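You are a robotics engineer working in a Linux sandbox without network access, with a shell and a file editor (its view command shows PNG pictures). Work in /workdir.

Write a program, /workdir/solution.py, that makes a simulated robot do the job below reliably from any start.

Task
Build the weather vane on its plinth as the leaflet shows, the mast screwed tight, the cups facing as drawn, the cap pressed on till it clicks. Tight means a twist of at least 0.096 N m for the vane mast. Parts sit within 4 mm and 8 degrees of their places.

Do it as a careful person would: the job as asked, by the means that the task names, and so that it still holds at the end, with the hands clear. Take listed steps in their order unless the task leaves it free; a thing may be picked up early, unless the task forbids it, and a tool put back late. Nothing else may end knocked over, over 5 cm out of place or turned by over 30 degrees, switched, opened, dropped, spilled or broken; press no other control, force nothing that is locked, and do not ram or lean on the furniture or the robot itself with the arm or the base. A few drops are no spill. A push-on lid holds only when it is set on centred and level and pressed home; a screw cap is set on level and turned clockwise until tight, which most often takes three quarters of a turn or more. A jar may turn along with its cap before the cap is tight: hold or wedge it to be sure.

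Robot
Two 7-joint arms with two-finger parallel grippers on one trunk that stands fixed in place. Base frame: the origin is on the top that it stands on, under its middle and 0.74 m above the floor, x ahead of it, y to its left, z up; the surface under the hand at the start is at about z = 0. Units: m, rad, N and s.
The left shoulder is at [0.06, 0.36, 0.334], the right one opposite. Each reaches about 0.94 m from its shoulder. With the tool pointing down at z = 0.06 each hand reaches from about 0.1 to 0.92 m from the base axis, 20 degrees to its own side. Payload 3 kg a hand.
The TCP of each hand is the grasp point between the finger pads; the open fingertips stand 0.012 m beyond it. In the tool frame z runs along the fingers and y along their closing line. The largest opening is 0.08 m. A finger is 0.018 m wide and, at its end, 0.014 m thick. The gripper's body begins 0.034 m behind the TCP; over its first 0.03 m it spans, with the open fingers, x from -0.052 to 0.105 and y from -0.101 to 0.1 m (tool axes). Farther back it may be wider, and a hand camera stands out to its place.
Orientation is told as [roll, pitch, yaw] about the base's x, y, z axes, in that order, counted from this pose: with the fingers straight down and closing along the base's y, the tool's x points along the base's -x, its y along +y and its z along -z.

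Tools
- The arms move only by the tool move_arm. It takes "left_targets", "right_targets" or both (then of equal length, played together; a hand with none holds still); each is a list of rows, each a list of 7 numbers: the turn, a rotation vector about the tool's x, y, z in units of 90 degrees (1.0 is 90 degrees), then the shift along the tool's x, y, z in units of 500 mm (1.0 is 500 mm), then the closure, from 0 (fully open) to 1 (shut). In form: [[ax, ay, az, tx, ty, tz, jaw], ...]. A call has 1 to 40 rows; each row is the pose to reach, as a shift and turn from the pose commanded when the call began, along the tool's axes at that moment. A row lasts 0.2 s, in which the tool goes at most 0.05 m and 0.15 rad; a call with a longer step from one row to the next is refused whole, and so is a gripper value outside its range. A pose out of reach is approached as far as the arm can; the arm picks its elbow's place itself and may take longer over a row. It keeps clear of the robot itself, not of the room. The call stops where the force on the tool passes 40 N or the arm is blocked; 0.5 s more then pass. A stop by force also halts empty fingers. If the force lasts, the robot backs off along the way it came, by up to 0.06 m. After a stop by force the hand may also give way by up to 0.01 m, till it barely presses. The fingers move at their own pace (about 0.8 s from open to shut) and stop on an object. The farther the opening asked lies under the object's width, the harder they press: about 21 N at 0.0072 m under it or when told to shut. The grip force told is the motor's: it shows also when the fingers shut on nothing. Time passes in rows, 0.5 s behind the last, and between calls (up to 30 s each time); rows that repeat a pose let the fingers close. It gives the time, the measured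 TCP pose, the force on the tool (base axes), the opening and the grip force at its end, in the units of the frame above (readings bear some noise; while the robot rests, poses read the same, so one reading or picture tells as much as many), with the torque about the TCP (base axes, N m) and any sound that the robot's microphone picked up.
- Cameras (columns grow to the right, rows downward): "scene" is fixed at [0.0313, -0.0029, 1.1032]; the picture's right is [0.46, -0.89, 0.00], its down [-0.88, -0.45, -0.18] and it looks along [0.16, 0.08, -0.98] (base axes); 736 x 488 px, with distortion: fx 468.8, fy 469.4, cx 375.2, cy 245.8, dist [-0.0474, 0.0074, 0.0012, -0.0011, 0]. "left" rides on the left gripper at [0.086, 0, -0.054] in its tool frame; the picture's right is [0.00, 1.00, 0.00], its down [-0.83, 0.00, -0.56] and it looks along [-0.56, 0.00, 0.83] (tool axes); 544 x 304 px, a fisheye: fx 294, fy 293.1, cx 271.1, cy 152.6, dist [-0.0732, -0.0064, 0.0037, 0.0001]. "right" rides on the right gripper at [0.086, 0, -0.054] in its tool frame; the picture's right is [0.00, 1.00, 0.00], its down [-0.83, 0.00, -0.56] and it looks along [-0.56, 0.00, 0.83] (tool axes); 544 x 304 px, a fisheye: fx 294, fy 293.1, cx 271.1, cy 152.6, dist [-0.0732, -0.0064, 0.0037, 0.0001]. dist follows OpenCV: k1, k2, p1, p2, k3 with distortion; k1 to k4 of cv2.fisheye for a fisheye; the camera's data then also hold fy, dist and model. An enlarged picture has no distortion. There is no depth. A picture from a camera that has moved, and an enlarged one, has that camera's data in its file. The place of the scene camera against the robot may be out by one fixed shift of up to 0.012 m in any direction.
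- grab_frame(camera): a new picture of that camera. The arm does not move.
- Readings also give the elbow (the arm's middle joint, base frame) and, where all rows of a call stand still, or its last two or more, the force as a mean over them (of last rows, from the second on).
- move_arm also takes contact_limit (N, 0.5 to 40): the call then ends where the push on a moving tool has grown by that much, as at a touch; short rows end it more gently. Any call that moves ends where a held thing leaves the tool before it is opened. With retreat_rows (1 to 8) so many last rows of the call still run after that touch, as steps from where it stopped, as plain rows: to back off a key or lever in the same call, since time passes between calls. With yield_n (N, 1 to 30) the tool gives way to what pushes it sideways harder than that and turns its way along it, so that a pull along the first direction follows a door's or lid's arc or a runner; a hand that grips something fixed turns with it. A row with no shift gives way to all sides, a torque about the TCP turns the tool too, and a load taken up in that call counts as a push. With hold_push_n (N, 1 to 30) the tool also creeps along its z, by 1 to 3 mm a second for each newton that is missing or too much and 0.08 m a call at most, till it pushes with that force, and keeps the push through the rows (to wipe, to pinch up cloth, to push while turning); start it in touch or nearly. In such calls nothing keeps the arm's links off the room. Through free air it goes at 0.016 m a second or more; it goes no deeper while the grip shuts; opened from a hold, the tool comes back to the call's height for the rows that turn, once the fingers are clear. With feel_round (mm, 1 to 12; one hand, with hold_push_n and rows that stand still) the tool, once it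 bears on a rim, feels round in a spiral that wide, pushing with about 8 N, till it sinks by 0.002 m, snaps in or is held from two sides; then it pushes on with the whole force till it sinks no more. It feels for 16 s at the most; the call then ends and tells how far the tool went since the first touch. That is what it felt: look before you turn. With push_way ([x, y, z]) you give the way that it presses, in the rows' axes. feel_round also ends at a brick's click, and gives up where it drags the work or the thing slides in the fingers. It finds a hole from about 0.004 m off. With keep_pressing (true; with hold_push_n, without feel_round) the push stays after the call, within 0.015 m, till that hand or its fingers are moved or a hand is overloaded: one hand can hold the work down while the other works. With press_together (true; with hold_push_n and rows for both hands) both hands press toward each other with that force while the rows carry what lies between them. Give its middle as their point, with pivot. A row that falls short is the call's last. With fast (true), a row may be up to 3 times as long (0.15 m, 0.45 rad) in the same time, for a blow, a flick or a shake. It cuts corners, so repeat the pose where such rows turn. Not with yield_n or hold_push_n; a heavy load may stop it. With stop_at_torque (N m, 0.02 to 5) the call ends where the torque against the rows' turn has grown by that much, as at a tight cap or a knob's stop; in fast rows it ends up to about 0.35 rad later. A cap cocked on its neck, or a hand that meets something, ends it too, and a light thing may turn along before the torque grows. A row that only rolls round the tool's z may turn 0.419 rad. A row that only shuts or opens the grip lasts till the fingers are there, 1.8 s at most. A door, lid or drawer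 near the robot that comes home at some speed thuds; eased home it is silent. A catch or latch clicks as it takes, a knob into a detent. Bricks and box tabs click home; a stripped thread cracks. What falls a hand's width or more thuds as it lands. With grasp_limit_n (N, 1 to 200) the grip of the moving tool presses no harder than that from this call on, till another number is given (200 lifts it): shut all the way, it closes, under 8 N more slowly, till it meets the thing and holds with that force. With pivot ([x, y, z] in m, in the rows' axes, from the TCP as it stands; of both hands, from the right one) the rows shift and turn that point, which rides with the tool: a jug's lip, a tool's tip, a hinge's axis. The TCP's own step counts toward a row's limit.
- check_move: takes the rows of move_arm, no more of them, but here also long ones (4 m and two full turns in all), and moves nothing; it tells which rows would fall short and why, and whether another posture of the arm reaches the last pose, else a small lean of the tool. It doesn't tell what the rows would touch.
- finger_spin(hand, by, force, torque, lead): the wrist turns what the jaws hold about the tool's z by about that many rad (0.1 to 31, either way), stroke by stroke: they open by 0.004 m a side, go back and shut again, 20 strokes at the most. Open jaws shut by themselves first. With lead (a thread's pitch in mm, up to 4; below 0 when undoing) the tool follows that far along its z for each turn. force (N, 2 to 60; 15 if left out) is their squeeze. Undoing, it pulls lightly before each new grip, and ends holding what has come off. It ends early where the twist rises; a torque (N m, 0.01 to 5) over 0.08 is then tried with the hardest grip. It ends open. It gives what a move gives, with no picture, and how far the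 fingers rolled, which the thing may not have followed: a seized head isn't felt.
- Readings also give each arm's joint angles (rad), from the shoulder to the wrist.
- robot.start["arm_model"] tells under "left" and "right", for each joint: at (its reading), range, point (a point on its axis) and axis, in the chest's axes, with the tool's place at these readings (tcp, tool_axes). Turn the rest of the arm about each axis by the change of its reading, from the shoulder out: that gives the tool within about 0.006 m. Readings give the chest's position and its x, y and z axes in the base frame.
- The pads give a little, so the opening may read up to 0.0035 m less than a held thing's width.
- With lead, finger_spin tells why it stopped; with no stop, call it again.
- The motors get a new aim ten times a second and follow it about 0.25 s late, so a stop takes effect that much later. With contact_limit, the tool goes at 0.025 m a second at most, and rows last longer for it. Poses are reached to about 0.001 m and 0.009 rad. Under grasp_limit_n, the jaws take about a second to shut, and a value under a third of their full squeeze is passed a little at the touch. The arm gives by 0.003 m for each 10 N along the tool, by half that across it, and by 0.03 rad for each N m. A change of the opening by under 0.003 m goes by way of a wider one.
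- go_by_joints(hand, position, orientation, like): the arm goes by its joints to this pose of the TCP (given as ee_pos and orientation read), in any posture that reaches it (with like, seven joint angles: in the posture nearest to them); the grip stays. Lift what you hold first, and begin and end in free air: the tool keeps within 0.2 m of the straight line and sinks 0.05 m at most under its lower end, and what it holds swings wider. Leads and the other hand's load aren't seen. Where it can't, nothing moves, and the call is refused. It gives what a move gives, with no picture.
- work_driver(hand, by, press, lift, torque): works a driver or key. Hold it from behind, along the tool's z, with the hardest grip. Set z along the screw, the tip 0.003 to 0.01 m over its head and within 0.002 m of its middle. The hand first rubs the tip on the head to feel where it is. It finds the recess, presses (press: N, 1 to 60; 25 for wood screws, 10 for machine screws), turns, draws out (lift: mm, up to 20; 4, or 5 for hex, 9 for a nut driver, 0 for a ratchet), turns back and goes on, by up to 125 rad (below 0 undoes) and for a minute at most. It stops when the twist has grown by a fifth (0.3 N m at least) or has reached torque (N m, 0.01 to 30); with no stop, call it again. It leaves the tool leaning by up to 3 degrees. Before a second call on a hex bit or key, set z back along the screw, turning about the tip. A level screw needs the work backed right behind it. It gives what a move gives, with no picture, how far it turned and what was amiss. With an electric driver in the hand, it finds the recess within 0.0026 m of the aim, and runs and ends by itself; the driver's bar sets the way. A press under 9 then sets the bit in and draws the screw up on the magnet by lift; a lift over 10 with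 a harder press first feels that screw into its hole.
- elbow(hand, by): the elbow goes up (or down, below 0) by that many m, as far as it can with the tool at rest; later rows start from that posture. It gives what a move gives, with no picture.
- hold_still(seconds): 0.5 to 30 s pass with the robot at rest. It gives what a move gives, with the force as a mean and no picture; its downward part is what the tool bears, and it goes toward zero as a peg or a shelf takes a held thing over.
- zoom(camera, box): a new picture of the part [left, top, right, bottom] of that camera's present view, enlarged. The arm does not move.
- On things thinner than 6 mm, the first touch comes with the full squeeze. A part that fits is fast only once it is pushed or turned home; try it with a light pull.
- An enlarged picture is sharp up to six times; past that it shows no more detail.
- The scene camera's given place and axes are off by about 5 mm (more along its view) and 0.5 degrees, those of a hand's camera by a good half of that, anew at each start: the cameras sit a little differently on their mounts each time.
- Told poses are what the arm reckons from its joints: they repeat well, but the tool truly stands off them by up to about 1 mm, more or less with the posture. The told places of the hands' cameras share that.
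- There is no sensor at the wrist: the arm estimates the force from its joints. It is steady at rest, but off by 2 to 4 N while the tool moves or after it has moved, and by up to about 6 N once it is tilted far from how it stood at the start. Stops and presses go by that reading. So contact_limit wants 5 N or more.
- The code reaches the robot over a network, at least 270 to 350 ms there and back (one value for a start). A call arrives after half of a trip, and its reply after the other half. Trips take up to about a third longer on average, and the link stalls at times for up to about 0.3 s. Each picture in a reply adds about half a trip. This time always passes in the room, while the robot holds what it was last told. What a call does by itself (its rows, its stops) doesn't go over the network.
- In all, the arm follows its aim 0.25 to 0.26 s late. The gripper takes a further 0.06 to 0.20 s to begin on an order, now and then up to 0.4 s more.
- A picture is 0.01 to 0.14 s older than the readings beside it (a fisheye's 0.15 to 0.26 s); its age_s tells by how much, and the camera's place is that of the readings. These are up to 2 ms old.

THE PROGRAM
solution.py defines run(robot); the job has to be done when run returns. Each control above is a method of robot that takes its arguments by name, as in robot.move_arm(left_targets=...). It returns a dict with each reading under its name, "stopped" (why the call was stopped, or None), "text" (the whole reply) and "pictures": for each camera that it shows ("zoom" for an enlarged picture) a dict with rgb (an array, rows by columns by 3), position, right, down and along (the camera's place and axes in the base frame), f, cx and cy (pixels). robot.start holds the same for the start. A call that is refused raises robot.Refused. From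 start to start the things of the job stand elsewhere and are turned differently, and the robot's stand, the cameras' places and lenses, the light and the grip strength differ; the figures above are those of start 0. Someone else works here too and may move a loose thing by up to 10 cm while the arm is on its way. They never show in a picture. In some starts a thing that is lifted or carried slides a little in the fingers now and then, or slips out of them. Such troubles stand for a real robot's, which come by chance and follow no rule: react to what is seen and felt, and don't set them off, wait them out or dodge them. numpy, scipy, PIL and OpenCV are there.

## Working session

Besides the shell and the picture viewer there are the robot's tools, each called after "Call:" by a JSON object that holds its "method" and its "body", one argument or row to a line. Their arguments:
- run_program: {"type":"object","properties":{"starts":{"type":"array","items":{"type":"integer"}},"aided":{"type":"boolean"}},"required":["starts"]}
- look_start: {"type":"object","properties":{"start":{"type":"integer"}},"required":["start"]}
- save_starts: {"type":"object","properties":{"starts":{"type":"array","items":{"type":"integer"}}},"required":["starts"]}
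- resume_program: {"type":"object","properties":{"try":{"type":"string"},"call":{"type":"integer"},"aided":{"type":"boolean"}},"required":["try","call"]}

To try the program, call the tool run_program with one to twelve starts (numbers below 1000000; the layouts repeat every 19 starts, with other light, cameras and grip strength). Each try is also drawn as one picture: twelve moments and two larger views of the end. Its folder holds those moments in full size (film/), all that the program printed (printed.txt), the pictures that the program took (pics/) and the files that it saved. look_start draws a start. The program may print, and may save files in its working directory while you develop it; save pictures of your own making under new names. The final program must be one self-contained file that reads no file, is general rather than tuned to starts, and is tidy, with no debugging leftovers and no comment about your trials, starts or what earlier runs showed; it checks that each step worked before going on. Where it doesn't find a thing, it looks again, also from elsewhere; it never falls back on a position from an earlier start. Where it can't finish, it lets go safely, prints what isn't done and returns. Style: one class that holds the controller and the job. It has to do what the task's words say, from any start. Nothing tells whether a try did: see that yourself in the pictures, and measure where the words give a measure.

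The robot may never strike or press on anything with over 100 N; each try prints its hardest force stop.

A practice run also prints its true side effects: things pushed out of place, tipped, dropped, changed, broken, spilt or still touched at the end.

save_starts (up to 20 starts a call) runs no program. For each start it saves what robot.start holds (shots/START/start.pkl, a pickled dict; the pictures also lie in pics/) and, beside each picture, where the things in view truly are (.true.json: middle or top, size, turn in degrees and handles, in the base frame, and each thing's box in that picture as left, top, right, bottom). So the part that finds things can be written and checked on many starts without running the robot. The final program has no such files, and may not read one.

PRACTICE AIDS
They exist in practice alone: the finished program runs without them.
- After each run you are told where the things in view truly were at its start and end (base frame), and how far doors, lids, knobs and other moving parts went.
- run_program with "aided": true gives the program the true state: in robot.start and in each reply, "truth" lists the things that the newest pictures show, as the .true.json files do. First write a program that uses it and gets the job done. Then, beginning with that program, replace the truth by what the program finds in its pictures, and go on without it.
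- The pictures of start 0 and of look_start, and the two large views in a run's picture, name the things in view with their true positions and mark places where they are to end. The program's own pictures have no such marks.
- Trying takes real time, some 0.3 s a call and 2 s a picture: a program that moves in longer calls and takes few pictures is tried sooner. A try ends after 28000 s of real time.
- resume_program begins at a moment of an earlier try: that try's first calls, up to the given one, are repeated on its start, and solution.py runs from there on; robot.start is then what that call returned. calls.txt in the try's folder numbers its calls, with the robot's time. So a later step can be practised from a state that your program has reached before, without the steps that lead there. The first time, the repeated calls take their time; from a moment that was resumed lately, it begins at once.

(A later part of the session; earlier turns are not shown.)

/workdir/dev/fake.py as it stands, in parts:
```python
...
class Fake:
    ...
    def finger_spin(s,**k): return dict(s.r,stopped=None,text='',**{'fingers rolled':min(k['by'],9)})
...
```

```bash
cd /workdir && sed -n 720,1020p dev/p6_job.py; cat dev/harness.py
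```

```text
                                             for T, twist in zip(forward(hand.arm, seeds)[0], twists)], seeds)
        return postures[np.isfinite(costs)]

    # ---------------------------------------------------------------------------------------------------- looking

    def look(self, hand, centre, radius):
        """An enlarged picture of a ball of space from a hand's camera."""
        local = apply(inv(hand.T @ hand.mount), centre)
        lens, off_axis = hand.lens, angle(local, Z)
        size = np.array(lens['rgb'].shape[1::-1])
        pixel = lens['f'] * off_axis * (1 + lens['dist'][0] * off_axis ** 2) * unit(local[:2])
        half = np.clip(lens['f'] * radius / norm(local), 45, 150)
        middle = np.clip(pixel + (lens['cx'], lens['cy']), half, size - half)
        return self.zoom(hand, [*(middle - half), *(middle + half)])

    def zoom(self, hand, frame):
        picture = self.robot.zoom(camera=hand.name, box=[int(v) for v in frame])['pictures']['zoom']
        return make_view(picture['rgb'], hand.T @ hand.mount, picture['f'], picture['cx'], picture['cy'])

    def calibrate(self, hand):
        """Finds how the camera sits on the hand from its view of the open fingers."""
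        views = [self.look(hand, apply(hand.T, (0, side * 0.05, -0.003)), 0.028) for side in (1, -1)]
        fingers = Record(model=OPEN_FINGERS, T=hand.T, pivot=hand.mount[:3, 3], slack=slack(5, 0.35, 0.35))
        fit(views, [fingers])
        if fingers.match > 0.75:
            hand.mount, hand.calibrated = inv(fingers.T) @ hand.T @ hand.mount, True

    def overview(self, first):
        """Enlarged pictures of the board from above by both hands; after the first ones, from somewhere else."""
        views = []
        for hand in self.hands:
            ahead, aside = (0, 0) if first else self.random.uniform((-0.02, -0.08), (0.12, 0.08))
            T = pose((0.31 + ahead, self.board.T[1, 3] + hand.side * (0.24 + aside), 0.365),
                     TOOL_DOWN @ rot(Y * (0.3 + 2 * ahead)))
            self.open(hand, 0.08)
            self.travel(hand, T, inverse(hand.arm, T)[0][0])
        for hand in self.hands:
            if not hand.calibrated:
                self.calibrate(hand)
            views += [self.zoom(hand, (left, 10, left + 220, 230)) for left in (40, 162, 284) if hand.calibrated]
        return views

    def survey(self):
        """Finds the loose parts anew.  While one is missing or doubtful, it looks again from elsewhere."""
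        views, found = [], []
        sought = sorted((part for part in self.parts if not part.built),
                        key=lambda part: -norm(bounds(np.concatenate(part.model.dyed))[1]) + (part.colour == 'black'))
        for attempt, needed in enumerate((0.55, 0.45, 0.4, 0.35)):
            views += self.overview(first=attempt == 0)
            if views and (self.plinth.T is not None or self.find_plinth(views)):
                self.sort_out(views, found, wide=attempt > 0)
                found += [part for part in sought if not any(part is other for other in found)
                          and self.find_part(views, part, found, needed, any_way=attempt > 0)]
                if len(found) == len(sought):
                    break
        if self.plinth.T is None:
            raise RuntimeError('the plinth is not to be seen')
        for part in sought:
            if not any(part is other for other in found):
                part.T = None
        self.map_board(views)
        self.unsure = False

    def sort_out(self, views, found, wide):
        """Classifies the pixels, sees how the arrow and the rotor stand, and blots out all that is known."""
        for view in views:
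            classify(view, self.board, wide)
        built = [part for part in self.parts if part.built]
        for base in built:
            if base.spins and not wide:
                self.find_turn(views, base)
        for view, thing in itertools.product(views, self.hand_models() + built + found):
            blot(view, thing)
        for view in views:
            blot(view, Record(model=LABEL, T=self.board.T))

    def find_turn(self, views, base):
        riders = [part for part in self.parts if part is base or (part.built and part.seat.base is base)]

        def belief(turn):
            T = base.T @ yawed(turn) @ inv(base.T)
            return np.mean([agreement(views, Record(model=part.model, colour=part.colour, T=T @ part.T))[0]
                            for part in riders]) - 0.02 * abs(turn)

        self.carry(base, base.T @ yawed(max(np.radians(np.arange(-180, 180, 4)), key=belief)))
        self.accept(self.measure(views, base, SWAYING))

    def find_plinth(self, views):
        """Finds the plinth, and north by the colours of the compass on it."""
        for view in views:
            classify(view, self.board)
        best = find(views, self.plinth, self.hand_models(), lambda point: self.board.T[2, 3])
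        if best.score < 0.3:
            return False
        point = part_model([box((14, 32), 10, (0, 0.5))])
        self.plinth.T = levelled(max((best.T @ same for same in self.plinth.model.same), key=lambda T: sum(
            agreement(views, Record(model=point, colour=colour, T=T @ yawed(k * PI / 2)))[0]
            for k, colour in enumerate(COMPASS))))
        self.board.T = yawed(wrap(heading(best.T[:3, 0]), PI / 2), best.T[:3, 3] - Z * PLINTH_HEIGHT)
        self.walls = self.board.T[:2, 3] + ROOM
        return True

    def find_part(self, views, part, found, needed, any_way):
        likely = [T for T in (self.place(part.seat) if part.seat.base.built else None, part.T) if T is not None]
        others = [thing for thing in self.known() if thing.built] + found + self.hand_models()
        best = find(views, part, others, self.ground, likely, any_way)
        if best.score < needed:
            return False
        if part.T is None or gap_between(part.model, part.T, best.T) > 6 * MM:
            part.handy = None
        part.T, part.spot = best.T, None
        if self.sits(part):
            part.built, part.T = True, shifted(self.place(part.seat), Z * part.seat.proud)
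        for view in views:
            blot(view, part)
        return True

    def map_board(self, views):
        """Notes the bare places on the board, the low wooden holders and the leaflet that stands behind it."""
        grid = apply(self.board.T, np.mgrid[-0.09:0.171:0.01, -0.37:0.371:0.01, :1].reshape(3, -1).T)
        bare, holders = np.zeros(len(grid), bool), [np.zeros((0, 3))]
        for view in views:
            empty = cv2.erode(np.uint8(view.maps['board'] > 0.3) & view.open, np.ones((25, 25)), borderValue=0)
            bare |= cv2.remap(empty, np.float32(project(view, grid))[None], None, cv2.INTER_NEAREST)[0] > 0
            wood = cv2.erode(np.uint8(view.maps['wood'] > 0.5) & view.open, RIM[:5, :5])
            holders.append(back_project(view, np.argwhere(wood[::4, ::4])[:, ::-1] * 4, self.floor + 0.01))
        holders = np.unique((np.concatenate(holders) / (5 * MM)).round(), axis=0) * 5 * MM
        holders = holders[lies_over(self.board, holders)] * (1, 1, 0) + Z * (self.floor + 0.009)
        self.free = grid[bare]
        self.fixtures = np.concatenate([self.stand, as_balls(holders), as_balls(apply(self.board.T, LEAFLET), 0.008),
                                        as_balls(apply(self.board.T, BOARD_RIM - Z * 4 * MM))])

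    def hand_models(self):
        return [Record(model=hand_model(round(hand.opening / MM)), T=hand.T) for hand in self.hands]

    def inspect(self, hand, thing, leeways):
        """Measures a thing with one hand's camera, and tells whether it was recognised."""
        view = self.look(hand, apply(thing.T, thing.model.middle), thing.model.radius + 0.012)
        return self.accept(self.measure([view], thing, leeways))

    def watch(self, hand, part):
        """Measures a part and the thing that it goes onto with both cameras; tells whether the part was recognised."""
        base = part.seat.base
        centre = apply(self.place(part.seat), Z * (min(self.height(part), part.seat.entry) + 8 * MM))
        views = [self.look(h, centre, 0.045) for h in (hand, hand.other)]
        views[1].slack = slack(0.8, 0.12, 0.12)
        lower = self.measure(views, base, SWAYING if base.spins else FIXED)
        self.accept(lower)
        upper = self.measure(views, part, HELD if hand.load else SEATED)
        fit(views, [lower, upper], self.hand_models() + self.known(base, part), search=False)
        self.accept(lower)
        return self.accept(upper)

    def measure(self, views, thing, leeways):
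        """The best fit of a thing's model near its expected pose; the search is widened while the fit is poor."""
        trials, best = self.trials(thing, leeways), None
        leeway = trials[0].slack
        for trial in trials:
            if best and best.score > 0.93 - 2.6 * trial.handicap:
                break
            fit([Record(**vars(view)) for view in views], [trial], self.hand_models() + self.known(thing))
            trial.score, trial.slack = trial.match - trial.handicap, leeway
            best = best if best and best.score >= trial.score else trial
        return best

    def trials(self, thing, leeways):
        """The poses from which to fit a thing's model, the likeliest first."""
        holder = next((hand for hand in self.hands if hand.load is thing), None)
        T = self.unloaded(thing) if leeways is FIXED or leeways is SWAYING else thing.T
        m = showing(thing.model, T) if leeways is RESTING else thing.model
        pivot, axes, firmness, slid = m.middle, np.eye(3), 1, []
        if holder:
            pad, line, across = apply(holder.T, Z * 3 * MM), holder.T[:3, 1], holder.T[:3, 0]
            if holder.square:  # the pads keep the part's upright square to the closing line
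                across, firmness = unit(np.cross(line, T[:3, 2])), (1, 1, 1, 1, 1, 5)
                T = twisted(T, np.append(np.zeros(3), across * (line @ T[:3, 2])), pad)
            pivot, axes = apply(inv(T), pad), np.stack([line, np.cross(across, line), across], 1)
            slid = [(twisted(T, np.append(-Z * drop, line * turn), pad), leeways[-1], 0.12) for drop, turn in SLIDES]
        return [Record(thing=thing, holder=holder, model=m, pivot=pivot, axes=axes, T=start, slack=leeway / firmness,
                       handicap=handicap)
                for start, leeway, handicap in [(T, leeway, 0.04 * k) for k, leeway in enumerate(leeways)] + slid]

    def accept(self, trial):
        """Takes a fitted pose as the thing's own if enough of its edges were found."""
        if trial.match > 0.5:
            self.carry(trial.thing, trial.T)
            if trial.holder:
                trial.holder.grasp = inv(trial.holder.T) @ trial.T
        return trial.match > 0.5

    def unloaded(self, thing):
        """The pose of a built thing when nothing presses on it: level on its seat."""
        home = thing.T if thing is self.plinth else self.place(thing.seat)
        return yawed(heading((home if thing.name == 'mast' else thing.T)[:3, 0]), home[:3, 3])

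    def carry(self, base, T):
        """Gives a thing a new pose; all that is built on it goes along."""
        for part in self.parts:
            if part.built and part.seat.base is base:
                self.carry(part, T @ inv(base.T) @ part.T)
        base.T = T

    def post_watcher(self, option):
        """Brings the free hand's camera to where it sees the part's seat from the side."""
        hand, watcher, part = option.hand, option.hand.other, option.part
        self.open(watcher, 0.08)
        target = apply(self.place(part.seat), Z * (part.seat.entry - part.model.peg + 4 * MM))
        holding = shifted(option.T, Z * part.seat.entry)
        screens = [Record(model=hand_model(round(hand.opening / MM)), T=holding)] + self.known(part, part.seat.base)
        first_sight = unit((apply(holding, hand.mount[:3, 3]) - target) * (1, 1, 0))
        balls = [self.robot_balls(hand, q) for q in (*option.postures, hand.q)]
        self.view_from_aside(watcher, target, screens, balls,
                             lambda sights: 3 * (sights @ first_sight) ** 2 + 3 * (sights[:, 2] + 0.35) ** 2)

    def view_from_aside(self, hand, target, screens, balls, dislike):
        """Takes a hand to a free place from which its camera sees the target, if there is one."""
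        way, rise, distance, roll, pan, nod = self.random.uniform(
            (-PI, 0.1, 0.2, -1.6, -0.5, -0.2), (PI, 1.0, 0.5, 1.6, 0.5, 0.3), (2500, 6)).T
        sights = Rotation.from_euler('yz', np.stack([rise, way], 1))
        cameras = np.tile(np.eye(4), (len(way), 1, 1))
        cameras[:, :3, :3] = (sights.as_matrix() @ np.stack([Y, Z, X], 1)
                              @ Rotation.from_euler('xyz', np.stack([-nod, pan, roll], 1)).as_matrix())
        cameras[:, :3, 3] = target - distance[:, None] * sights.apply(X)
        tools = cameras @ inv(hand.mount)
        tools = tools[(tools[:, 2, 3] > self.floor + 0.05) & (hand.side * (tools[:, 1, 3] - target[1]) > -0.05)]
        postures, costs = inverse(hand.arm, tools)
        costs += 0.15 * norm(postures - hand.q)
        if self.in_view(hand, target) and not self.failures:
            tools, postures, costs = np.vstack([tools, [hand.T]]), np.vstack([postures, hand.q]), np.append(costs, -0.3)
        eyes = (tools @ hand.mount)[:, :3, 3]
        costs += dislike(unit(target - eyes)) + 7 * norm(target - eyes)
        spots = target + np.concatenate([ring(8 * MM, z, 6) for z in (0, 6 * MM)])
        balls, boxes = np.concatenate([self.surroundings(), *balls]), self.hand_boxes(hand)
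        ranking = []
        for k in np.argsort(costs)[:np.isfinite(costs).sum()]:
            if len(ranking) > 2 and costs[k] > sorted(ranking)[2][0]:
                break
            if self.gaps(hand, postures[k][None], boxes, balls)[0] > 0.012:
                ranking.append((costs[k] + 8 * hidden(eyes[k], spots, screens, 0).mean(), k))
        for _, k in sorted(ranking)[:6]:
            route = self.route(hand, postures[k], rounds=1)
            if route is not None and self.follow(hand, route, tools[k]):
                return

    @staticmethod
    def in_view(hand, point):
        x, y, z = apply(inv(hand.T @ hand.mount), point)
        return abs(x) < 0.6 * z and -0.35 * z < y < 0.25 * z

    # -------------------------------------------------------------------------------------------------- the robot

    def told_pose(self, name):
        turn = Rotation.from_euler('xyz', self.reading[name + '_orientation']).as_matrix()
        return pose(self.reading[name + '_ee_pos'], turn @ TOOL_DOWN)

    def read(self):
        for hand in self.hands:
            hand.T, hand.q = self.told_pose(hand.name), np.array(self.reading[hand.name + '_joint angles'])
            hand.opening = max(0.0, self.reading[hand.name + '_opening'])
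            if hand.load:
                hand.load.T = hand.T @ hand.grasp

    def call(self, control, **arguments):
        self.reading = getattr(self.robot, control)(**arguments)
        self.read()
        self.clicked |= 'snap' in self.reading['text'] or 'click' in self.reading['text']
        return self.reading

    def move(self, hand, *poses, pace=0.04, **options):
        """Moves the tool straight from pose to pose, by at most `pace` in a row."""
        rows, back = [], inv(hand.aim)
        last = np.zeros(6)
        for T in poses:
            relative = back @ T
            goal = np.concatenate([rotvec(relative[:3, :3]), relative[:3, 3]])
            count = int(max(norm((goal - last)[:3]) / 0.12, norm((goal - last)[3:]) / pace)) + 1
            rows += [[*(row[:3] / (PI / 2)), *(row[3:] / 0.5), hand.closure]
                     for row in np.linspace(last, goal, count + 1)[1:]]
            last = goal
        reply = self.call('move_arm', **{hand.name + '_targets': np.array(rows).tolist()}, **options)
        return self.after_move(hand, poses[-1], reply, touching='contact_limit' in options)

    def after_move(self, hand, aim, reply, touching=False):
        """Keeps track of the commanded pose and of the load; tells whether the move ran to its end."""
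        complete = not reply['stopped'] and 'out of reach' not in reply['text']
        hand.aim = aim if complete else hand.T
        if hand.load and hand.opening < 2 * MM:
            part, hand.load = hand.load, None
            part.T = part.lay
            raise RuntimeError(f'the {part.name} slipped out of the fingers')
        if not complete and not touching:
            raise RuntimeError(reply['stopped'] or 'a pose is out of reach')
        return complete

    def open(self, hand, opening, limit=200):
        if abs(hand.closure - (1 - opening / 0.08)) > 0.01:
            hand.closure = 1 - opening / 0.08
            self.move(hand, hand.aim, grasp_limit_n=limit)


# ======================================================================= development harness (not part of the final)
import pickle, time, os, sys
from PIL import Image
NAMES={'north tile':('tile','red'),'east tile':('tile','yellow'),'south tile':('tile','blue'),'west tile':('tile','green'),'bearing bead':('bead','white'),
 'arrow shaft':('shaft','wood'),'arrow head':('head','red'),'tail fin':('fin','blue'),'spacer tube':('spacer','black'),'rotor cross':('cross','wood'),
 'wind cup':('cup','white'),'vane mast':('mast','wood'),'spindle cap':('cap','black')}
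def from_truth(t):
    name,colour=NAMES[t['name']]; m=KIT[name]; R=rot(Z*np.radians(t['yaw']-(90 if name=='cup' else 0)))
    return Record(name=name,colour=colour,model=m,T=pose(np.array(t['centre'])-R@m.middle,R),seat=None,tilt=t['tilt'])
def overlay(view,things,others=()):
    im=view.rgb.copy()
    for k,t in enumerate(things):
        _,px,_=edge_points(view,t,[o for o in (*things,*others) if o is not t],200)
        for u,v in px: cv2.circle(im,(int(round(u*8)),int(round(v*8))),6,[(0,255,255),(255,0,255)][k%2],-1,cv2.LINE_AA,3)
    return im[::-1,::-1]
def tilt_of(T): return np.degrees(angle(T[:3,2],Z))
def show_T(t): return f"{(apply(t.T,t.model.middle)/MM).round(1)} y{np.degrees(heading(t.T[:3,0])):.1f} t{tilt_of(t.T):.1f}"
class Dev(VaneBuilder):
    n=0; ncall=0; truth=()
    def __init__(s,robot):
        s.log=open('log.txt','w'); s.cpu=time.process_time()
        if 'arm_model' in robot.start and robot.start['clock']<0.1: super().__init__(robot)
        else: s.resume(robot)
    def resume(s,robot):
        import glob
        for f in sorted(glob.glob('/workdir/runs/*/state_*.pkl'))[::-1]:
            if abs(float(f.split('_t')[-1][:-4])-robot.start['clock'])<0.35:
                d=pickle.load(open(f,'rb'))
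                if all(norm(np.subtract(d['reading'][k],robot.start[k]))<0.002 for k in('left_ee_pos','right_ee_pos')): break
        else: raise SystemExit('no state')
        s.__dict__.update(d); s.robot=robot; s.reading=robot.start; s.board.model=BOARD
        fresh=[p for st in leaflet(make_thing('plinth','brown')) for p in st]
        for t,n in zip(s.parts,fresh):
            t.seat.local,t.seat.entry,t.seat.proud=n.seat.local,n.seat.entry,n.seat.proud
            for k,v in vars(n).items(): vars(t).setdefault(k,v)
        for t in(s.plinth,*s.parts): t.model=KIT[t.name]
        for h in s.hands: vars(h).setdefault('refused',[]); vars(h).setdefault('square',bool(h.load) and h.load.name!='cup')
        for k,v in dict(mishaps=0,screwed=0.0).items(): vars(s).setdefault(k,v)
        s.read(); s.note('resumed',f)
        while len(s.steps)>1 and s.steps[0][0].name!=s.step_name: del s.steps[0]
    def save(s):
        ms=[(t,t.model) for t in(s.plinth,s.board,*s.parts)]
        for t,_ in ms: t.model=None
        d={k:v for k,v in s.__dict__.items() if k not in('robot','log','cpu','tried','fits')}; d['reading']={k:v for k,v in s.reading.items() if k!='pictures'}
        pickle.dump(d,open(f"state_{s.ncall:04d}_t{s.last_clock:.1f}.pkl",'wb'))
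        for t,m in ms: t.model=m
    last_clock=0
    def advance(s,step):
        s.step_name=step[0].name; s.note('== advance',step[0].name,'call',s.ncall,'load',[h.load and h.load.name for h in s.hands],'unsure' if s.unsure else '')
        if not any(h.work for h in s.hands) and s.ncall: s.save()
        try: return super().advance(step)
        except (RuntimeError,s.robot.Refused) as e: s.note('!! TROUBLE',e); raise
    def note(s,*a,views=None,things=None,others=()):
        tag=''
        if views:
            s.n+=1; tag=f'#{s.n:03d}'
            ims=[overlay(v,things,others) for v in views]
            if len(ims)>3: ims=[np.vstack(ims[k::len(ims)//2]) for k in range(len(ims)//2)] if len(ims)%2==0 else ims
            H=max(i.shape[0] for i in ims)
            Image.fromarray(np.hstack([np.pad(i,((0,H-i.shape[0]),(0,0),(0,0))) for i in ims])).save(f'v{s.n:03d}.jpg',quality=88)
            pickle.dump(dict(views=[(v.T,v.f,v.centre,cv2.imencode('.jpg',v.rgb,[1,97])[1]) for v in views],things=[(getattr(getattr(t,'thing',t),'name',''),t.T) for t in things],
               hands=[(h.T,h.opening) for h in s.hands],world=[(t.name,t.T) for t in s.known()]),open(f'v{s.n:03d}.pkl','wb'))
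        print(f"{s.reading['clock']:6.1f}",tag,*a,file=s.log,flush=True)
    def call(s,control,**k):
        cpu=time.process_time()-s.cpu; s.ncall+=1
        try: r=super().call(control,**k)
        except s.robot.Refused as e: s.note('REFUSED',control,e); raise
        s.cpu=time.process_time(); s.last_clock=r['clock']
        h=k.get('hand') or ('left' if 'left_targets' in k else 'right')
        extra=[l for l in r['text'].split('\n') if not l.startswith(('left_','right_','clock','chest','truth')) and 'joints allow' not in l and 'so far' not in l and 'head pan' not in l]
        s.note('  ',s.ncall,control[:4],h[0],r[h+'_ee_pos'],r[h+'_orientation'],'F',r[h+'_wrist_force'],'op',r[h+'_opening'],r[h+'_gripper_force'],
               {a:b for a,b in k.items() if a not in('hand','position','orientation','like','left_targets','right_targets','grasp_limit_n')} or '',
               'dq %.2f'%np.abs(np.array(k['like'])-r[h+'_joint angles']).max() if 'like' in k else '','cpu %.1f'%cpu if cpu>1.5 else '',*extra)
        return r
    def zoom(s,hand,frame):
        s.ncall+=1
        r=s.robot.zoom(camera=hand.name,box=[int(v) for v in frame]); p=r['pictures']['zoom']; s.last_clock=r.get('clock',s.last_clock)
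        s.truth=r.get('truth',[])+[t for t in s.truth if t.get('at')==s.reading['clock']]
        for t in s.truth: t['at']=s.reading['clock']
        return make_view(p['rgb'],hand.T@hand.mount,p['f'],p['cx'],p['cy'])
    def against(s,x):
        mid=apply(x.T,x.model.middle)
        c=[t for t in s.truth if NAMES.get(t['name'],[0])[0]==x.name and norm(t['centre']-mid)<0.03]
        if not c: return ''
        t=min(c,key=lambda t:norm(t['centre']-mid))
        return f"| err {((mid-t['centre'])/MM).round(1)} true y{t['yaw']-(90 if x.name=='cup' else 0):.0f} t{t['tilt']}"
    def measure(s,views,thing,lee):
        t=super().measure(views,thing,lee); t.kind={id(RESTING):'rest',id(HELD):'held',id(SEATED):'seat',id(FIXED):'fix',id(SWAYING):'sway'}[id(lee)]; t.before=thing.T; t.views=views
        s.fits=[t]+getattr(s,'fits',[]); return t
    def report(s):
        trials,s.fits=s.fits,[]
        for k,tr in enumerate(trials):
            t=tr.thing; views=tr.views; off=f"d{norm(apply(t.T,t.model.middle)-apply(tr.before,t.model.middle))/MM:.1f}/{np.degrees(norm(rotvec((inv(t.T)@tr.before)[:3,:3]))):.0f}"
            if len(views)>1 and k==0: off+=f" off {(apply(inv(s.place(t.seat))@t.T,-Z*t.model.peg)/MM+Z*t.model.peg/MM).round(1)}"
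            s.note('M',t.name,tr.kind,f"m{tr.match:.2f}{'W'*round(tr.handicap/0.04)}",show_T(t),off,s.against(t),views=views if k==0 else None,things=trials,others=s.hand_models()+s.known(*(x.thing for x in trials)))
    def inspect(s,*a): r=super().inspect(*a); s.report(); return r
    def watch(s,*a): r=super().watch(*a); s.report(); return r
    def find_turn(s,*a): super().find_turn(*a); t=s.fits.pop(0); s.note('M',t.thing.name,'turn',f'm{t.match:.2f}',show_T(t.thing),s.against(t.thing))
    def calibrate(s,hand):
        m=hand.mount; super().calibrate(hand); s.note('cal',hand.name,hand.calibrated,((hand.mount-m)[:3,3]/MM).round(1),np.degrees(rotvec((inv(m)@hand.mount)[:3,:3])).round(2))
    def map_board(s,views):
        super().map_board(views); s.note('survey',len(views),'free',len(s.free),views=views[-6:],things=s.known(),others=s.hand_models())
        for t in(s.plinth,*s.parts):
            if t.T is None: s.note('   S MISSING',t.colour,t.name)
            elif not t.built or t is s.plinth: s.note('   S',t.colour,t.name,show_T(t),s.against(t))
    def go_to(s,o):
        s.note('option',o.part.colour,o.part.name,o.hand.name,'to',o.seat and getattr(o.seat.base,'name','board'),f"w{o.grip.width/MM:.0f} tilt{np.degrees(angle(o.T[:3,2],-Z)):.0f} cost{o.cost:.1f} drop{o.drop/MM:.0f}",'at',(o.T[:3,3]/MM).round())
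        super().go_to(o)
    def post_watcher(s,o):
        super().post_watcher(o); w=o.hand.other; d=s.place(o.part.seat)[:3,3]-(w.T@w.mount)[:3,3]
        s.note('watcher',w.name,f'dist {norm(d):.2f} way {np.degrees(heading(d)):.0f} down {np.degrees(np.arcsin(-unit(d)[2])):.0f}')
```

```bash
cd /workdir && cat dev/fake.py dev/tmp/det.py dev/bench.py; grep -h "fing" runs/013_start0/log.txt | head -5
```

```text
"""kinematic stand-in for the robot: checks planning offline (no pictures)"""
import sys,json
src=''.join(open(f'/workdir/dev/{p}.py').read() for p in('p1_geom','p2_kit','p3_fit','p4_arm','p5_find','p6_job','harness'))
exec(compile(src,'all','exec'))
class Fake:
    class Refused(Exception): pass
    def __init__(s,n):
        s.start=pickle.load(open(f'/workdir/shots/{n}/start.pkl','rb'))
        tr=json.load(open(f'/workdir/shots/{n}/pics/000_scene.true.json')); tr=tr if isinstance(tr,list) else tr['things']
        for h in('left','right'):
            try: t2=json.load(open(f'/workdir/shots/{n}/pics/000_{h}.true.json')); tr+=[t for t in(t2 if isinstance(t2,list) else t2['things']) if not any(t['centre']==u['centre'] for u in tr)]
            except FileNotFoundError: pass
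        s.start['truth']=tr
        s.r={k:v for k,v in s.start.items()}; s.r['text']=''; s.r['stopped']=None; s.arm={h:make_arm(s.start['arm_model'][h],np.array([0,0,.334])) for h in('left','right')}; s.n=0
    def put(s,h,T,q):
        s.r[h+'_ee_pos']=T[:3,3].round(5).tolist(); s.r[h+'_orientation']=Rotation.from_matrix(T[:3,:3]@TOOL_DOWN).as_euler('xyz').round(5).tolist(); s.r[h+'_joint angles']=list(q); return dict(s.r)
    def go_by_joints(s,hand,position,orientation,like):
        s.r['clock']+=1.5+np.abs(np.array(like)-s.r[hand+'_joint angles']).max()*1.2; s.n+=1
        return s.put(hand,pose(position,Rotation.from_euler('xyz',orientation).as_matrix()@TOOL_DOWN),like)
    def move_arm(s,**k):
        h='left' if 'left_targets' in k else 'right'; row=np.array(k[h+'_targets'][-1]); assert len(k[h+'_targets'])<=40
        T=pose(s.r[h+'_ee_pos'],Rotation.from_euler('xyz',s.r[h+'_orientation']).as_matrix()@TOOL_DOWN)@pose(row[3:6]*.5,rot(row[:3]*PI/2))
        s.r[h+'_opening']=0.08*(1-row[6]) if row[6]<1 else s.width; s.r['clock']+=1+0.2*len(k[h+'_targets'])
        q,c=inverse(s.arm[h],T,np.array(s.r[h+'_joint angles']))
        if not np.isfinite(c[0]): print('   ?? move out of planned reach',h,T[:3,3].round(3),q.round(2))
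        return dict(s.put(h,T,q[0]),text='click' if k.get('contact_limit')==14 else '')
    def finger_spin(s,**k): return dict(s.r,stopped=None,text='',**{'fingers rolled':min(k['by'],9)})
class Off(Dev):
    def save(s): pass
    def zoom(s,*a): return Record()
    def calibrate(s,hand): hand.calibrated=True
    def inspect(s,*a): return True
    def watch(s,*a): return True
    def feel(s,*a): return 0
    def survey(s):
        s.overview(True)
        if s.plinth.T is None:
            th=[from_truth(t) for t in s.robot.start['truth'] if t['name'] in NAMES]; cups=[t for t in th if t.name=='cup']; cups[RED].colour='red'
            yc=[t for t in th if t.name=='mast'][0].T[1,3]+0.14
            s.plinth.T=pose([0.305,yc-0.005,0.0435]); s.board.T=pose([0.305,yc-0.005,0.019]); s.walls=s.board.T[:2,3]+ROOM
            for p in s.parts:
                t=next(t for t in th if (t.name,t.colour)==(p.name,p.colour)); th=[x for x in th if x is not t]; p.T=t.T
                if t.tilt>30:
                    R=rot(Z*heading(t.T[:3,0]))@aligning(p.model.rests[3 if t.tilt<80 else 2],-Z); c=apply(t.T,p.model.middle)-R@p.model.middle; c[2]=0.019-(p.model.corners@R[2]).min(); p.T=pose(c,R)
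        grid=apply(s.board.T,[(x,y,0) for x in np.arange(-0.09,0.171,0.01) for y in np.arange(-0.37,0.371,0.01)])
        pts=np.concatenate([apply(t.T,t.model.points) for t in s.known()])
        s.free=grid[cdist(grid[:,:2],pts[:,:2]).min(1)>0.025]
        s.fixtures=np.concatenate([s.stand,as_balls(apply(s.board.T,LEAFLET),0.008)]); s.unsure=False
    def go_to(s,o):
        s.robot.width=o.grip.width; super().go_to(o)
        if o.seat: print(f"->{getattr(o.seat.base,'name','board'):6s} tilt {np.degrees(angle(o.T[:3,2],-Z)):.0f} c{o.cost:.1f} drop{o.drop*1e3:.0f} t{s.reading['clock']:.0f} j{s.robot.n} cpu{time.process_time()-s.c0:.0f}")
        else: print(f"  {o.part.name:6s}{o.part.colour:7s}{o.hand.name[0]} w{o.grip.width*1e3:.0f} tilt {np.degrees(angle(o.T[:3,2],-Z)):.0f} c{o.cost:.1f}",end=' ')
RED=0
if __name__=='__main__':
  os.chdir('/tmp')
  for n in map(int,sys.argv[1:]):
    print('start',n); d=Off(Fake(n)); d.c0=time.process_time()
    try: d.build()
    except StopIteration: print('no truth')
    print('END',n,'t%.0f'%d.reading['clock'],'cpu%.0f'%(time.process_time()-d.c0),'j',d.robot.n)
exec(open('/workdir/dev/tmp/ovdata.py').read()); exec(open('/workdir/dev/p5_find.py').read())
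import time

B_=model([box((-130,210),(-400,410),(-19,0))],spacing=50)
for s in map(int,sys.argv[1:]):
    vv,hands,th,pl=ov(s); views=vv[0]+vv[1]; t0=time.time()
    board=Record(model=BOARD,T=pose((0.3,0,0.019)))
    for v in views: classify(v,board)
    g=lambda v,px: 0.019
    best=find(views,pl,hands,g); print(s,'plinth',round(best.score,2),((best.T-pl.T)[:3,3]/MM).round(1),np.degrees(heading(best.T[:3,0])).round(1),round(time.time()-t0,1))
    board.T=pose(best.T[:3,3]-Z*0.0245); known=hands+[best]
    for v in views:
        classify(v,board)
        for h in hands+[Record(model=LABEL,T=board.T)]: blot(v,h)
    def g(v,px): return best_pl.T[2,3] if lies_over(best_pl,back_project(v,px,best_pl.T[2,3])) else 0.019
    best_pl=best
    for t in sorted(th,key=lambda t:(t.name=='mast' )*0.07-t.model.radius+(t.colour=='black')):
        t0=time.time(); TRIED.clear(); b=find(views,t,known,g); tried=TRIED
        if not b.score: print('  none',t.name); continue
        mid=apply(b.T,t.model.middle); u=min([x for x in th if x.name==t.name and x.colour==t.colour],key=lambda x:norm(apply(x.T,x.model.middle)-mid))
        e=min(norm(rotvec((b.T@S)[:3,:3]@u.T[:3,:3].T)) for S in t.model.same)
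        far=[x.score for x in tried if norm(apply(x.T,t.model.middle)-mid)>0.03]; near=[x.score for x in tried if norm(apply(x.T,t.model.middle)-mid)<=0.03 and min(norm(rotvec((b.T@S)[:3,:3]@x.T[:3,:3].T)) for S in t.model.same)>0.3]
        bad=norm(mid-apply(u.T,u.model.middle))>0.0035 or (e>0.07 and u.tilt<5) or b.score<max(0.5,max(far,default=0)+0.15*(t.colour!='white' or t.name=='bead'),max(near,default=0)+0.05)
        if bad: print(f'  {t.name:6s}{t.colour:7s} {b.score:.2f} m{b.match:.2f}',((mid-apply(u.T,u.model.middle))/MM).round(),f'{np.degrees(e):.0f}deg tilt {np.degrees(angle(b.T[:3,2],Z)):.0f}/{u.tilt} far {max(far,default=0):.2f} near {max(near,default=0):.2f} t{time.time()-t0:.1f}')
        known.append(b)
        for v in views: blot(v,b)
    sheet([overlay(v,known[2:]+[Record(model=LABEL,T=board.T),board]) for v in (views[0],views[1],views[4],views[5])],2,f'/tmp/det{s}.png',500)
"""replays saved watch pictures through the present measure()"""
import sys,re,glob
src=''.join(open(f'/workdir/dev/{p}.py').read() for p in('p1_geom','p2_kit','p3_fit','p4_arm','p5_find','p6_job','harness'))
exec(compile(src,'all','exec'))
def records(run):
    out=[]
    for l in open(f'/workdir/runs/{run}/log.txt'):
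        m=re.match(r'\s*([\d.]+) (#\d+)? ?M (\w+) (\w+) m([\d.]+)W* \[(.*?)\] y([-\d.]+) t([\d.]+).*?(?:err \[(.*?)\] true y([-\d]+) t(\d+))?$',l.strip())
        if not m: continue
        e=Record(name=m[3],kind=m[4],match=float(m[5]),est=np.array(m[6].split(),float),yaw=float(m[7]),tilt=float(m[8]),true=None)
        if m[9]: e.true=e.est-np.array(m[9].split(),float); e.tyaw=float(m[10]); e.ttilt=float(m[11])
        if m[2]: out.append(Record(n=int(m[2][1:]),subs=[e]))
        else: out[-1].subs.append(e)
    return out
def plinth(e):
    if e.name=='plinth': e.true=np.array([305,-5,36.85]); e.tyaw=0; e.ttilt=0; return True
def load(run,n):
    d=pickle.load(open(f'/workdir/runs/{run}/v{n:03d}.pkl','rb'))
    d['views']=[make_view(cv2.imdecode(j,1),T,f,*c) for T,f,c,j in d['views']]; return d
def builder(run):
    b=VaneBuilder.__new__(VaneBuilder); d=load(run,1)
    b.hands=[Record(T=T,opening=o,mount=inv(T)@d['views'][3*k].T,load=None,name='lr'[k]) for k,(T,o) in enumerate(d['hands'])]
    b.hands[0].other,b.hands[1].other=b.hands[::-1]
    b.plinth=make_thing('plinth','brown'); b.steps=leaflet(b.plinth); b.parts=[p for s in b.steps for p in s]; return b
BY={}
def replay(run,want,show=()):
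    b=builder(run); rs=records(run); rnd=np.random.default_rng(0); res=[]; last=None; pl=None
    for r in rs:
        d=load(run,r.n) if r.subs[-1].name in want or r.subs[0].kind=='held' else None
        if d is None: continue
        for h,(T,o) in zip(b.hands,d['hands']): h.T,h.opening,h.load=T,o,None
        hand=min(b.hands,key=lambda h:norm((h.T@h.mount-d['views'][0].T)[:3,3]))
        grasp=inv(hand.T)@d['things'][0][1]
        if len(r.subs)==2 and r.subs[1].name in want and (r.subs[1].true is not None or plinth(r.subs[1])) and r.subs[0].true is not None:
            w=list(d['world'])
            for t in(b.plinth,*b.parts):
                t.T=w.pop(0)[1] if w and w[0][0]==t.name else None
            for t in b.parts: t.built=t.T is not None and t.seat.base.built and norm((t.T-b.place(t.seat))[:3,3])<0.012; t.fast=True
            part=min((t for t in b.parts if t.name==r.subs[0].name and t.T is not None),key=lambda t:norm(apply(t.T,t.model.middle)/MM-r.subs[0].est)); part.built=False
            base=part.seat.base; base.built=True; e=r.subs[1]
            if base.name=='plinth': ey=0
            if base.name in('shaft','cross'):
                per=PI if base.name=='shaft' else PI/2; ty=last.tyaw if last and last.name==e.name and abs(wrap(np.radians(last.tyaw-e.tyaw),per))<0.035 else e.tyaw
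                y0=heading(b.place(base.seat)[:3,0]); b.carry(base,yawed(y0+wrap(np.radians(ty+rnd.normal(0,.5))-y0,per),b.place(base.seat)[:3,3]))
            if r.subs[0].kind=='held': hand.load=part; hand.grasp=prev; part.T=hand.T@prev; pass
            else: part.T=shifted(b.place(part.seat),Z*part.seat.proud*(part.name=='mast')); part.built=True
            views=d['views']; views[1].T=hand.other.T@hand.other.mount
            it=iter(views); b.look=lambda *a:next(it); c=time.process_time()
            b.accept=lambda t:(setattr(t.thing,'match',t.match),VaneBuilder.accept(b,t))[1]; ok='' if b.watch(hand,part) else 'UNSEEN'
            c=time.process_time()-c
            ep=apply(part.T,part.model.middle)/MM-r.subs[0].true; eb=apply(base.T,base.model.middle)/MM-e.true
            ey=np.degrees(wrap(heading(base.T[:3,0])-np.radians(e.tyaw),PI/2)) if base.name!='mast' else 0; et=tilt_of(base.T)-e.ttilt
            bad=norm(ep-eb)>2.3 or abs(ey)>1.3 or abs(et)>1.4 or ok or norm(eb)>2.6
            old=r.subs[0].est-r.subs[0].true-(e.est-e.true); oldbad=norm(old)>2.3 or abs(e.tilt-e.ttilt)>1.4 or (base.name!='mast' and abs(np.degrees(wrap(np.radians(e.yaw-e.tyaw),PI/2)))>1.3)
            res.append((bool(bad),bool(oldbad),norm(ep-eb),abs(et),abs(ey),c)); BY.setdefault(part.name+' '+r.subs[0].kind,[]).append([*((ep-eb)@b.place(part.seat)[:3,:3]),part.match,base.match])
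            if (bad and os.environ.get('V')) or r.n in show: print(run,r.n,part.name,r.subs[0].kind,f'm {part.match:.2f} {base.match:.2f} part',ep.round(1),'base',eb.round(1),f'yaw {ey:.1f} tilt {et:.1f} ({e.ttilt:.0f})',ok)
            if r.n in show:
                Image.fromarray(np.hstack([overlay(v,[part,base],b.hand_models()+b.known(part,base)) for v in views])).save(f'/tmp/b{r.n}.jpg')
            if hand.load: grasp=hand.grasp
            last=e
        prev=grasp
    return res
if __name__=='__main__':
    res=np.array([x for run in sys.argv[2].split(',') for x in replay(run,sys.argv[1].split(','),list(map(int,sys.argv[3:])))])
    print(len(res),'bad, old bad',res[:,:2].sum(0),'mean rel/tilt/yaw/cpu',res[:,2:].mean(0).round(2))
    for k,v in BY.items(): print(k,len(v),'median',np.median(v,0).round(2),'sd',np.std(v,0)[:3].round(2))
 247.8     80 fing l [0.3043, 0.0958, 0.2208] [0.007, 0.018, -0.609] F [0.0, 1.2, 0.4] op 0.0124 0.2 {'by': 18, 'force': 40, 'torque': 0.05, 'lead': 1.0}   fingers rolled: 8.5 strokes: 10
 325.8     81 fing l [0.305, 0.0951, 0.2177] [-0.014, 0.023, -1.534] F [2.2, 0.3, 1.3] op 0.0124 0.1 {'by': 18, 'force': 40, 'torque': 0.05, 'lead': 1.0}   fingers rolled: 10.385 strokes: 12
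 365.8     82 fing l [0.3048, 0.0953, 0.2164] [0.002, -0.032, 2.117] F [3.1, -1.6, 0.4] op 0.0124 0.2 {'by': 18, 'force': 40, 'torque': 0.05, 'lead': 1.0}   fingers rolled: 6.126 strokes: 6 stopped: the twist at the wrist rose to the torque asked for
 377.5     83 fing l [0.3049, 0.0953, 0.2163] [0.0, -0.031, 2.101] F [1.8, 0.9, -1.3] op 0.0124 0.1 {'by': 4, 'force': 40, 'torque': 0.05, 'lead': 1.0}   fingers rolled: 0.035 strokes: 2 stopped: the twist at the wrist rose to the torque asked for
```

```bash
cd /workdir && cat > solution.py <<'E'
def run(robot):
    r = robot.finger_spin(hand='left', by=0.5, force=40, lead=1.0)
    print({k: v for k, v in r.items() if k != 'pictures' and not k.startswith(('left', 'right', 'chest'))})
E
```

```text
(no output)
```

Call:
{"method": "run_program", "body": {
  "starts": [0],
  "aided": true
}}

```text
start 0: the program ran to its end; ended at 3 s after 1 calls; force stops 0; side effects: none; picture: runs/014_start0/film.png
truly, at the start (base frame, m): north tile middle [0.245, 0.365, 0.044], turned 0.0 degrees; east tile middle [0.245, 0.265, 0.044], turned 0.0 degrees; south tile middle [0.245, 0.415, 0.044], turned 0.0 degrees; west tile middle [0.245, 0.315, 0.044], turned 0.0 degrees; bearing bead middle [0.47, 0.17, 0.026], turned -90.0 degrees; arrow shaft middle [0.455, 0.355, 0.029], turned -90.0 degrees; arrow head middle [0.36, 0.273, 0.041], turned -90.0 degrees; tail fin middle [0.36, 0.415, 0.044], turned -90.0 degrees; spacer tube middle [0.47, 0.105, 0.04], turned -90.0 degrees; rotor cross middle [0.405, -0.195, 0.03], turned -45.0 degrees; wind cup middle [0.198, 0.03, 0.047], turned 19.0 degrees; wind cup middle [0.196, 0.189, 0.047], turned -122.0 degrees; wind cup middle [0.204, -0.217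, 0.047], turned 107.0 degrees; wind cup middle [0.245, -0.275, 0.048], turned -90.0 degrees; vane mast middle [0.47, -0.04, 0.115], turned -90.0 degrees; spindle cap middle [0.47, 0.035, 0.028], turned -90.0 degrees
truly, at the end (base frame, m): north tile middle [0.245, 0.365, 0.044], turned 0.0 degrees; east tile middle [0.245, 0.265, 0.044], turned 0.0 degrees; south tile middle [0.245, 0.415, 0.044], turned 0.0 degrees; west tile middle [0.245, 0.315, 0.044], turned 0.0 degrees; bearing bead middle [0.47, 0.17, 0.026], turned -90.0 degrees; arrow shaft middle [0.455, 0.355, 0.029], turned -90.0 degrees; arrow head middle [0.36, 0.273, 0.041], turned -90.0 degrees; tail fin middle [0.36, 0.415, 0.044], turned -90.0 degrees; spacer tube middle [0.47, 0.105, 0.04], turned -90.0 degrees; rotor cross middle [0.405, -0.195, 0.03], turned -45.0 degrees; wind cup middle [0.198, 0.03, 0.047], turned 19.0 degrees; wind cup middle [0.196, 0.189, 0.047], turned -122.0 degrees; wind cup middle [0.204, -0.217, 0.047], turned 107.0 degrees; wind cup middle [0.245, -0.275, 0.048], turned -90.0 degrees; vane mast middle [0.47, -0.04, 0.115], turned -90.0 degrees; spindle cap middle [0.47, 0.035, 0.028], turned -90.0 degrees
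33]\nchest position: [0.0, 0.0001, 0.3339]\nchest axes: [[1.0, 0.0, 0.0], [0.0, 1.0, 0.0], [0.0, 0.0, 1.0]]\nfingers rolled: 0.0\nstrokes: 0\nstopped: the jaws are shut, and hold nothing', 'clock': 2.9, 'fingers rolled': 0.0, 'strokes': 0, 'truth': [{'name': 'north tile', 'centre': [0.245, 0.365, 0.044], 'size': [0.04, 0.006, 0.047], 'yaw': 0.0, 'tilt': 0, 'foot_top_z': [0.02, 0.067]}, {'name': 'east tile', 'centre': [0.245, 0.265, 0.044], 'size': [0.04, 0.006, 0.047], 'yaw': 0.0, 'tilt': 0, 'foot_top_z': [0.02, 0.067]}, {'name': 'south tile', 'centre': [0.245, 0.415, 0.044], 'size': [0.04, 0.006, 0.047], 'yaw': 0.0, 'tilt': 0, 'foot_top_z': [0.02, 0.067]}, {'name': 'west tile', 'centre': [0.245, 0.315, 0.044], 'size': [0.04, 0.006, 0.047], 'yaw': 0.0, 'tilt': 0, 'foot_top_z': [0.02, 0.067]}, {'name': 'bearing bead', 'centre': [0.47, 0.17, 0.026], 'size': [0.018, 0.018, 0.014], 'yaw': -90.0, 'tilt': 0, 'foot_top_z': [0.019, 0.033]}, {'name': 'arrow shaft', 'centre': [0.455, 0.355, 0.029], 'size': [0.2, 0.023, 0.02], 'yaw': -90.0, 'tilt': 0, 'foot_top_z': [0.019, 0.039]}, {'name': 'arrow head', 'centre': [0.36, 0.273, 0.041], 'size': [0.06, 0.004, 0.042], 'yaw': -90.0, 'tilt': 0, 'foot_top_z': [0.02, 0.062]}, {'name': 'tail fin', 'centre': [0.36, 0.415, 0.044], 'size': [0.071, 0.004, 0.048], 'yaw': -90.0, 'tilt': 0, 'foot_top_z': [0.02, 0.068]}, {'name': 'spacer tube', 'centre': [0.47, 0.105, 0.04], 'size': [0.014, 0.014, 0.042], 'yaw': -90.0, 'tilt': 0, 'foot_top_z': [0.019, 0.061]}, {'name': 'rotor cross', 'centre': [0.405, -0.195, 0.03], 'size': [0.152, 0.152, 0.022], 'yaw': -45.0, 'tilt': 0, 'foot_top_z': [0.019, 0.041]}, {'name': 'wind cup', 'centre': [0.198, 0.03, 0.047], 'size': [0.042, 0.033, 0.055], 'yaw': 19.0, 'tilt': 0, 'foot_top_z': [0.019, 0.074]}, {'name':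 'wind cup', 'centre': [0.196, 0.189, 0.047], 'size': [0.042, 0.033, 0.055], 'yaw': -122.0, 'tilt': 0, 'foot_top_z': [0.019, 0.074]}, {'name': 'wind cup', 'centre': [0.204, -0.217, 0.047], 'size': [0.042, 0.033, 0.055], 'yaw': 107.0, 'tilt': 0, 'foot_top_z': [0.019, 0.074]}, {'name': 'wind cup', 'centre': [0.245, -0.275, 0.048], 'size': [0.042, 0.033, 0.055], 'yaw': -90.0, 'tilt': 0, 'foot_top_z': [0.02, 0.075]}, {'name': 'vane mast', 'centre': [0.47, -0.04, 0.115], 'size': [0.02, 0.02, 0.192], 'yaw': -90.0, 'tilt': 0, 'foot_top_z': [0.019, 0.211]}, {'name': 'spindle cap', 'centre': [0.47, 0.035, 0.028], 'size': [0.018, 0.018, 0.018], 'yaw': -90.0, 'tilt': 0, 'foot_top_z': [0.019, 0.037]}]}
```

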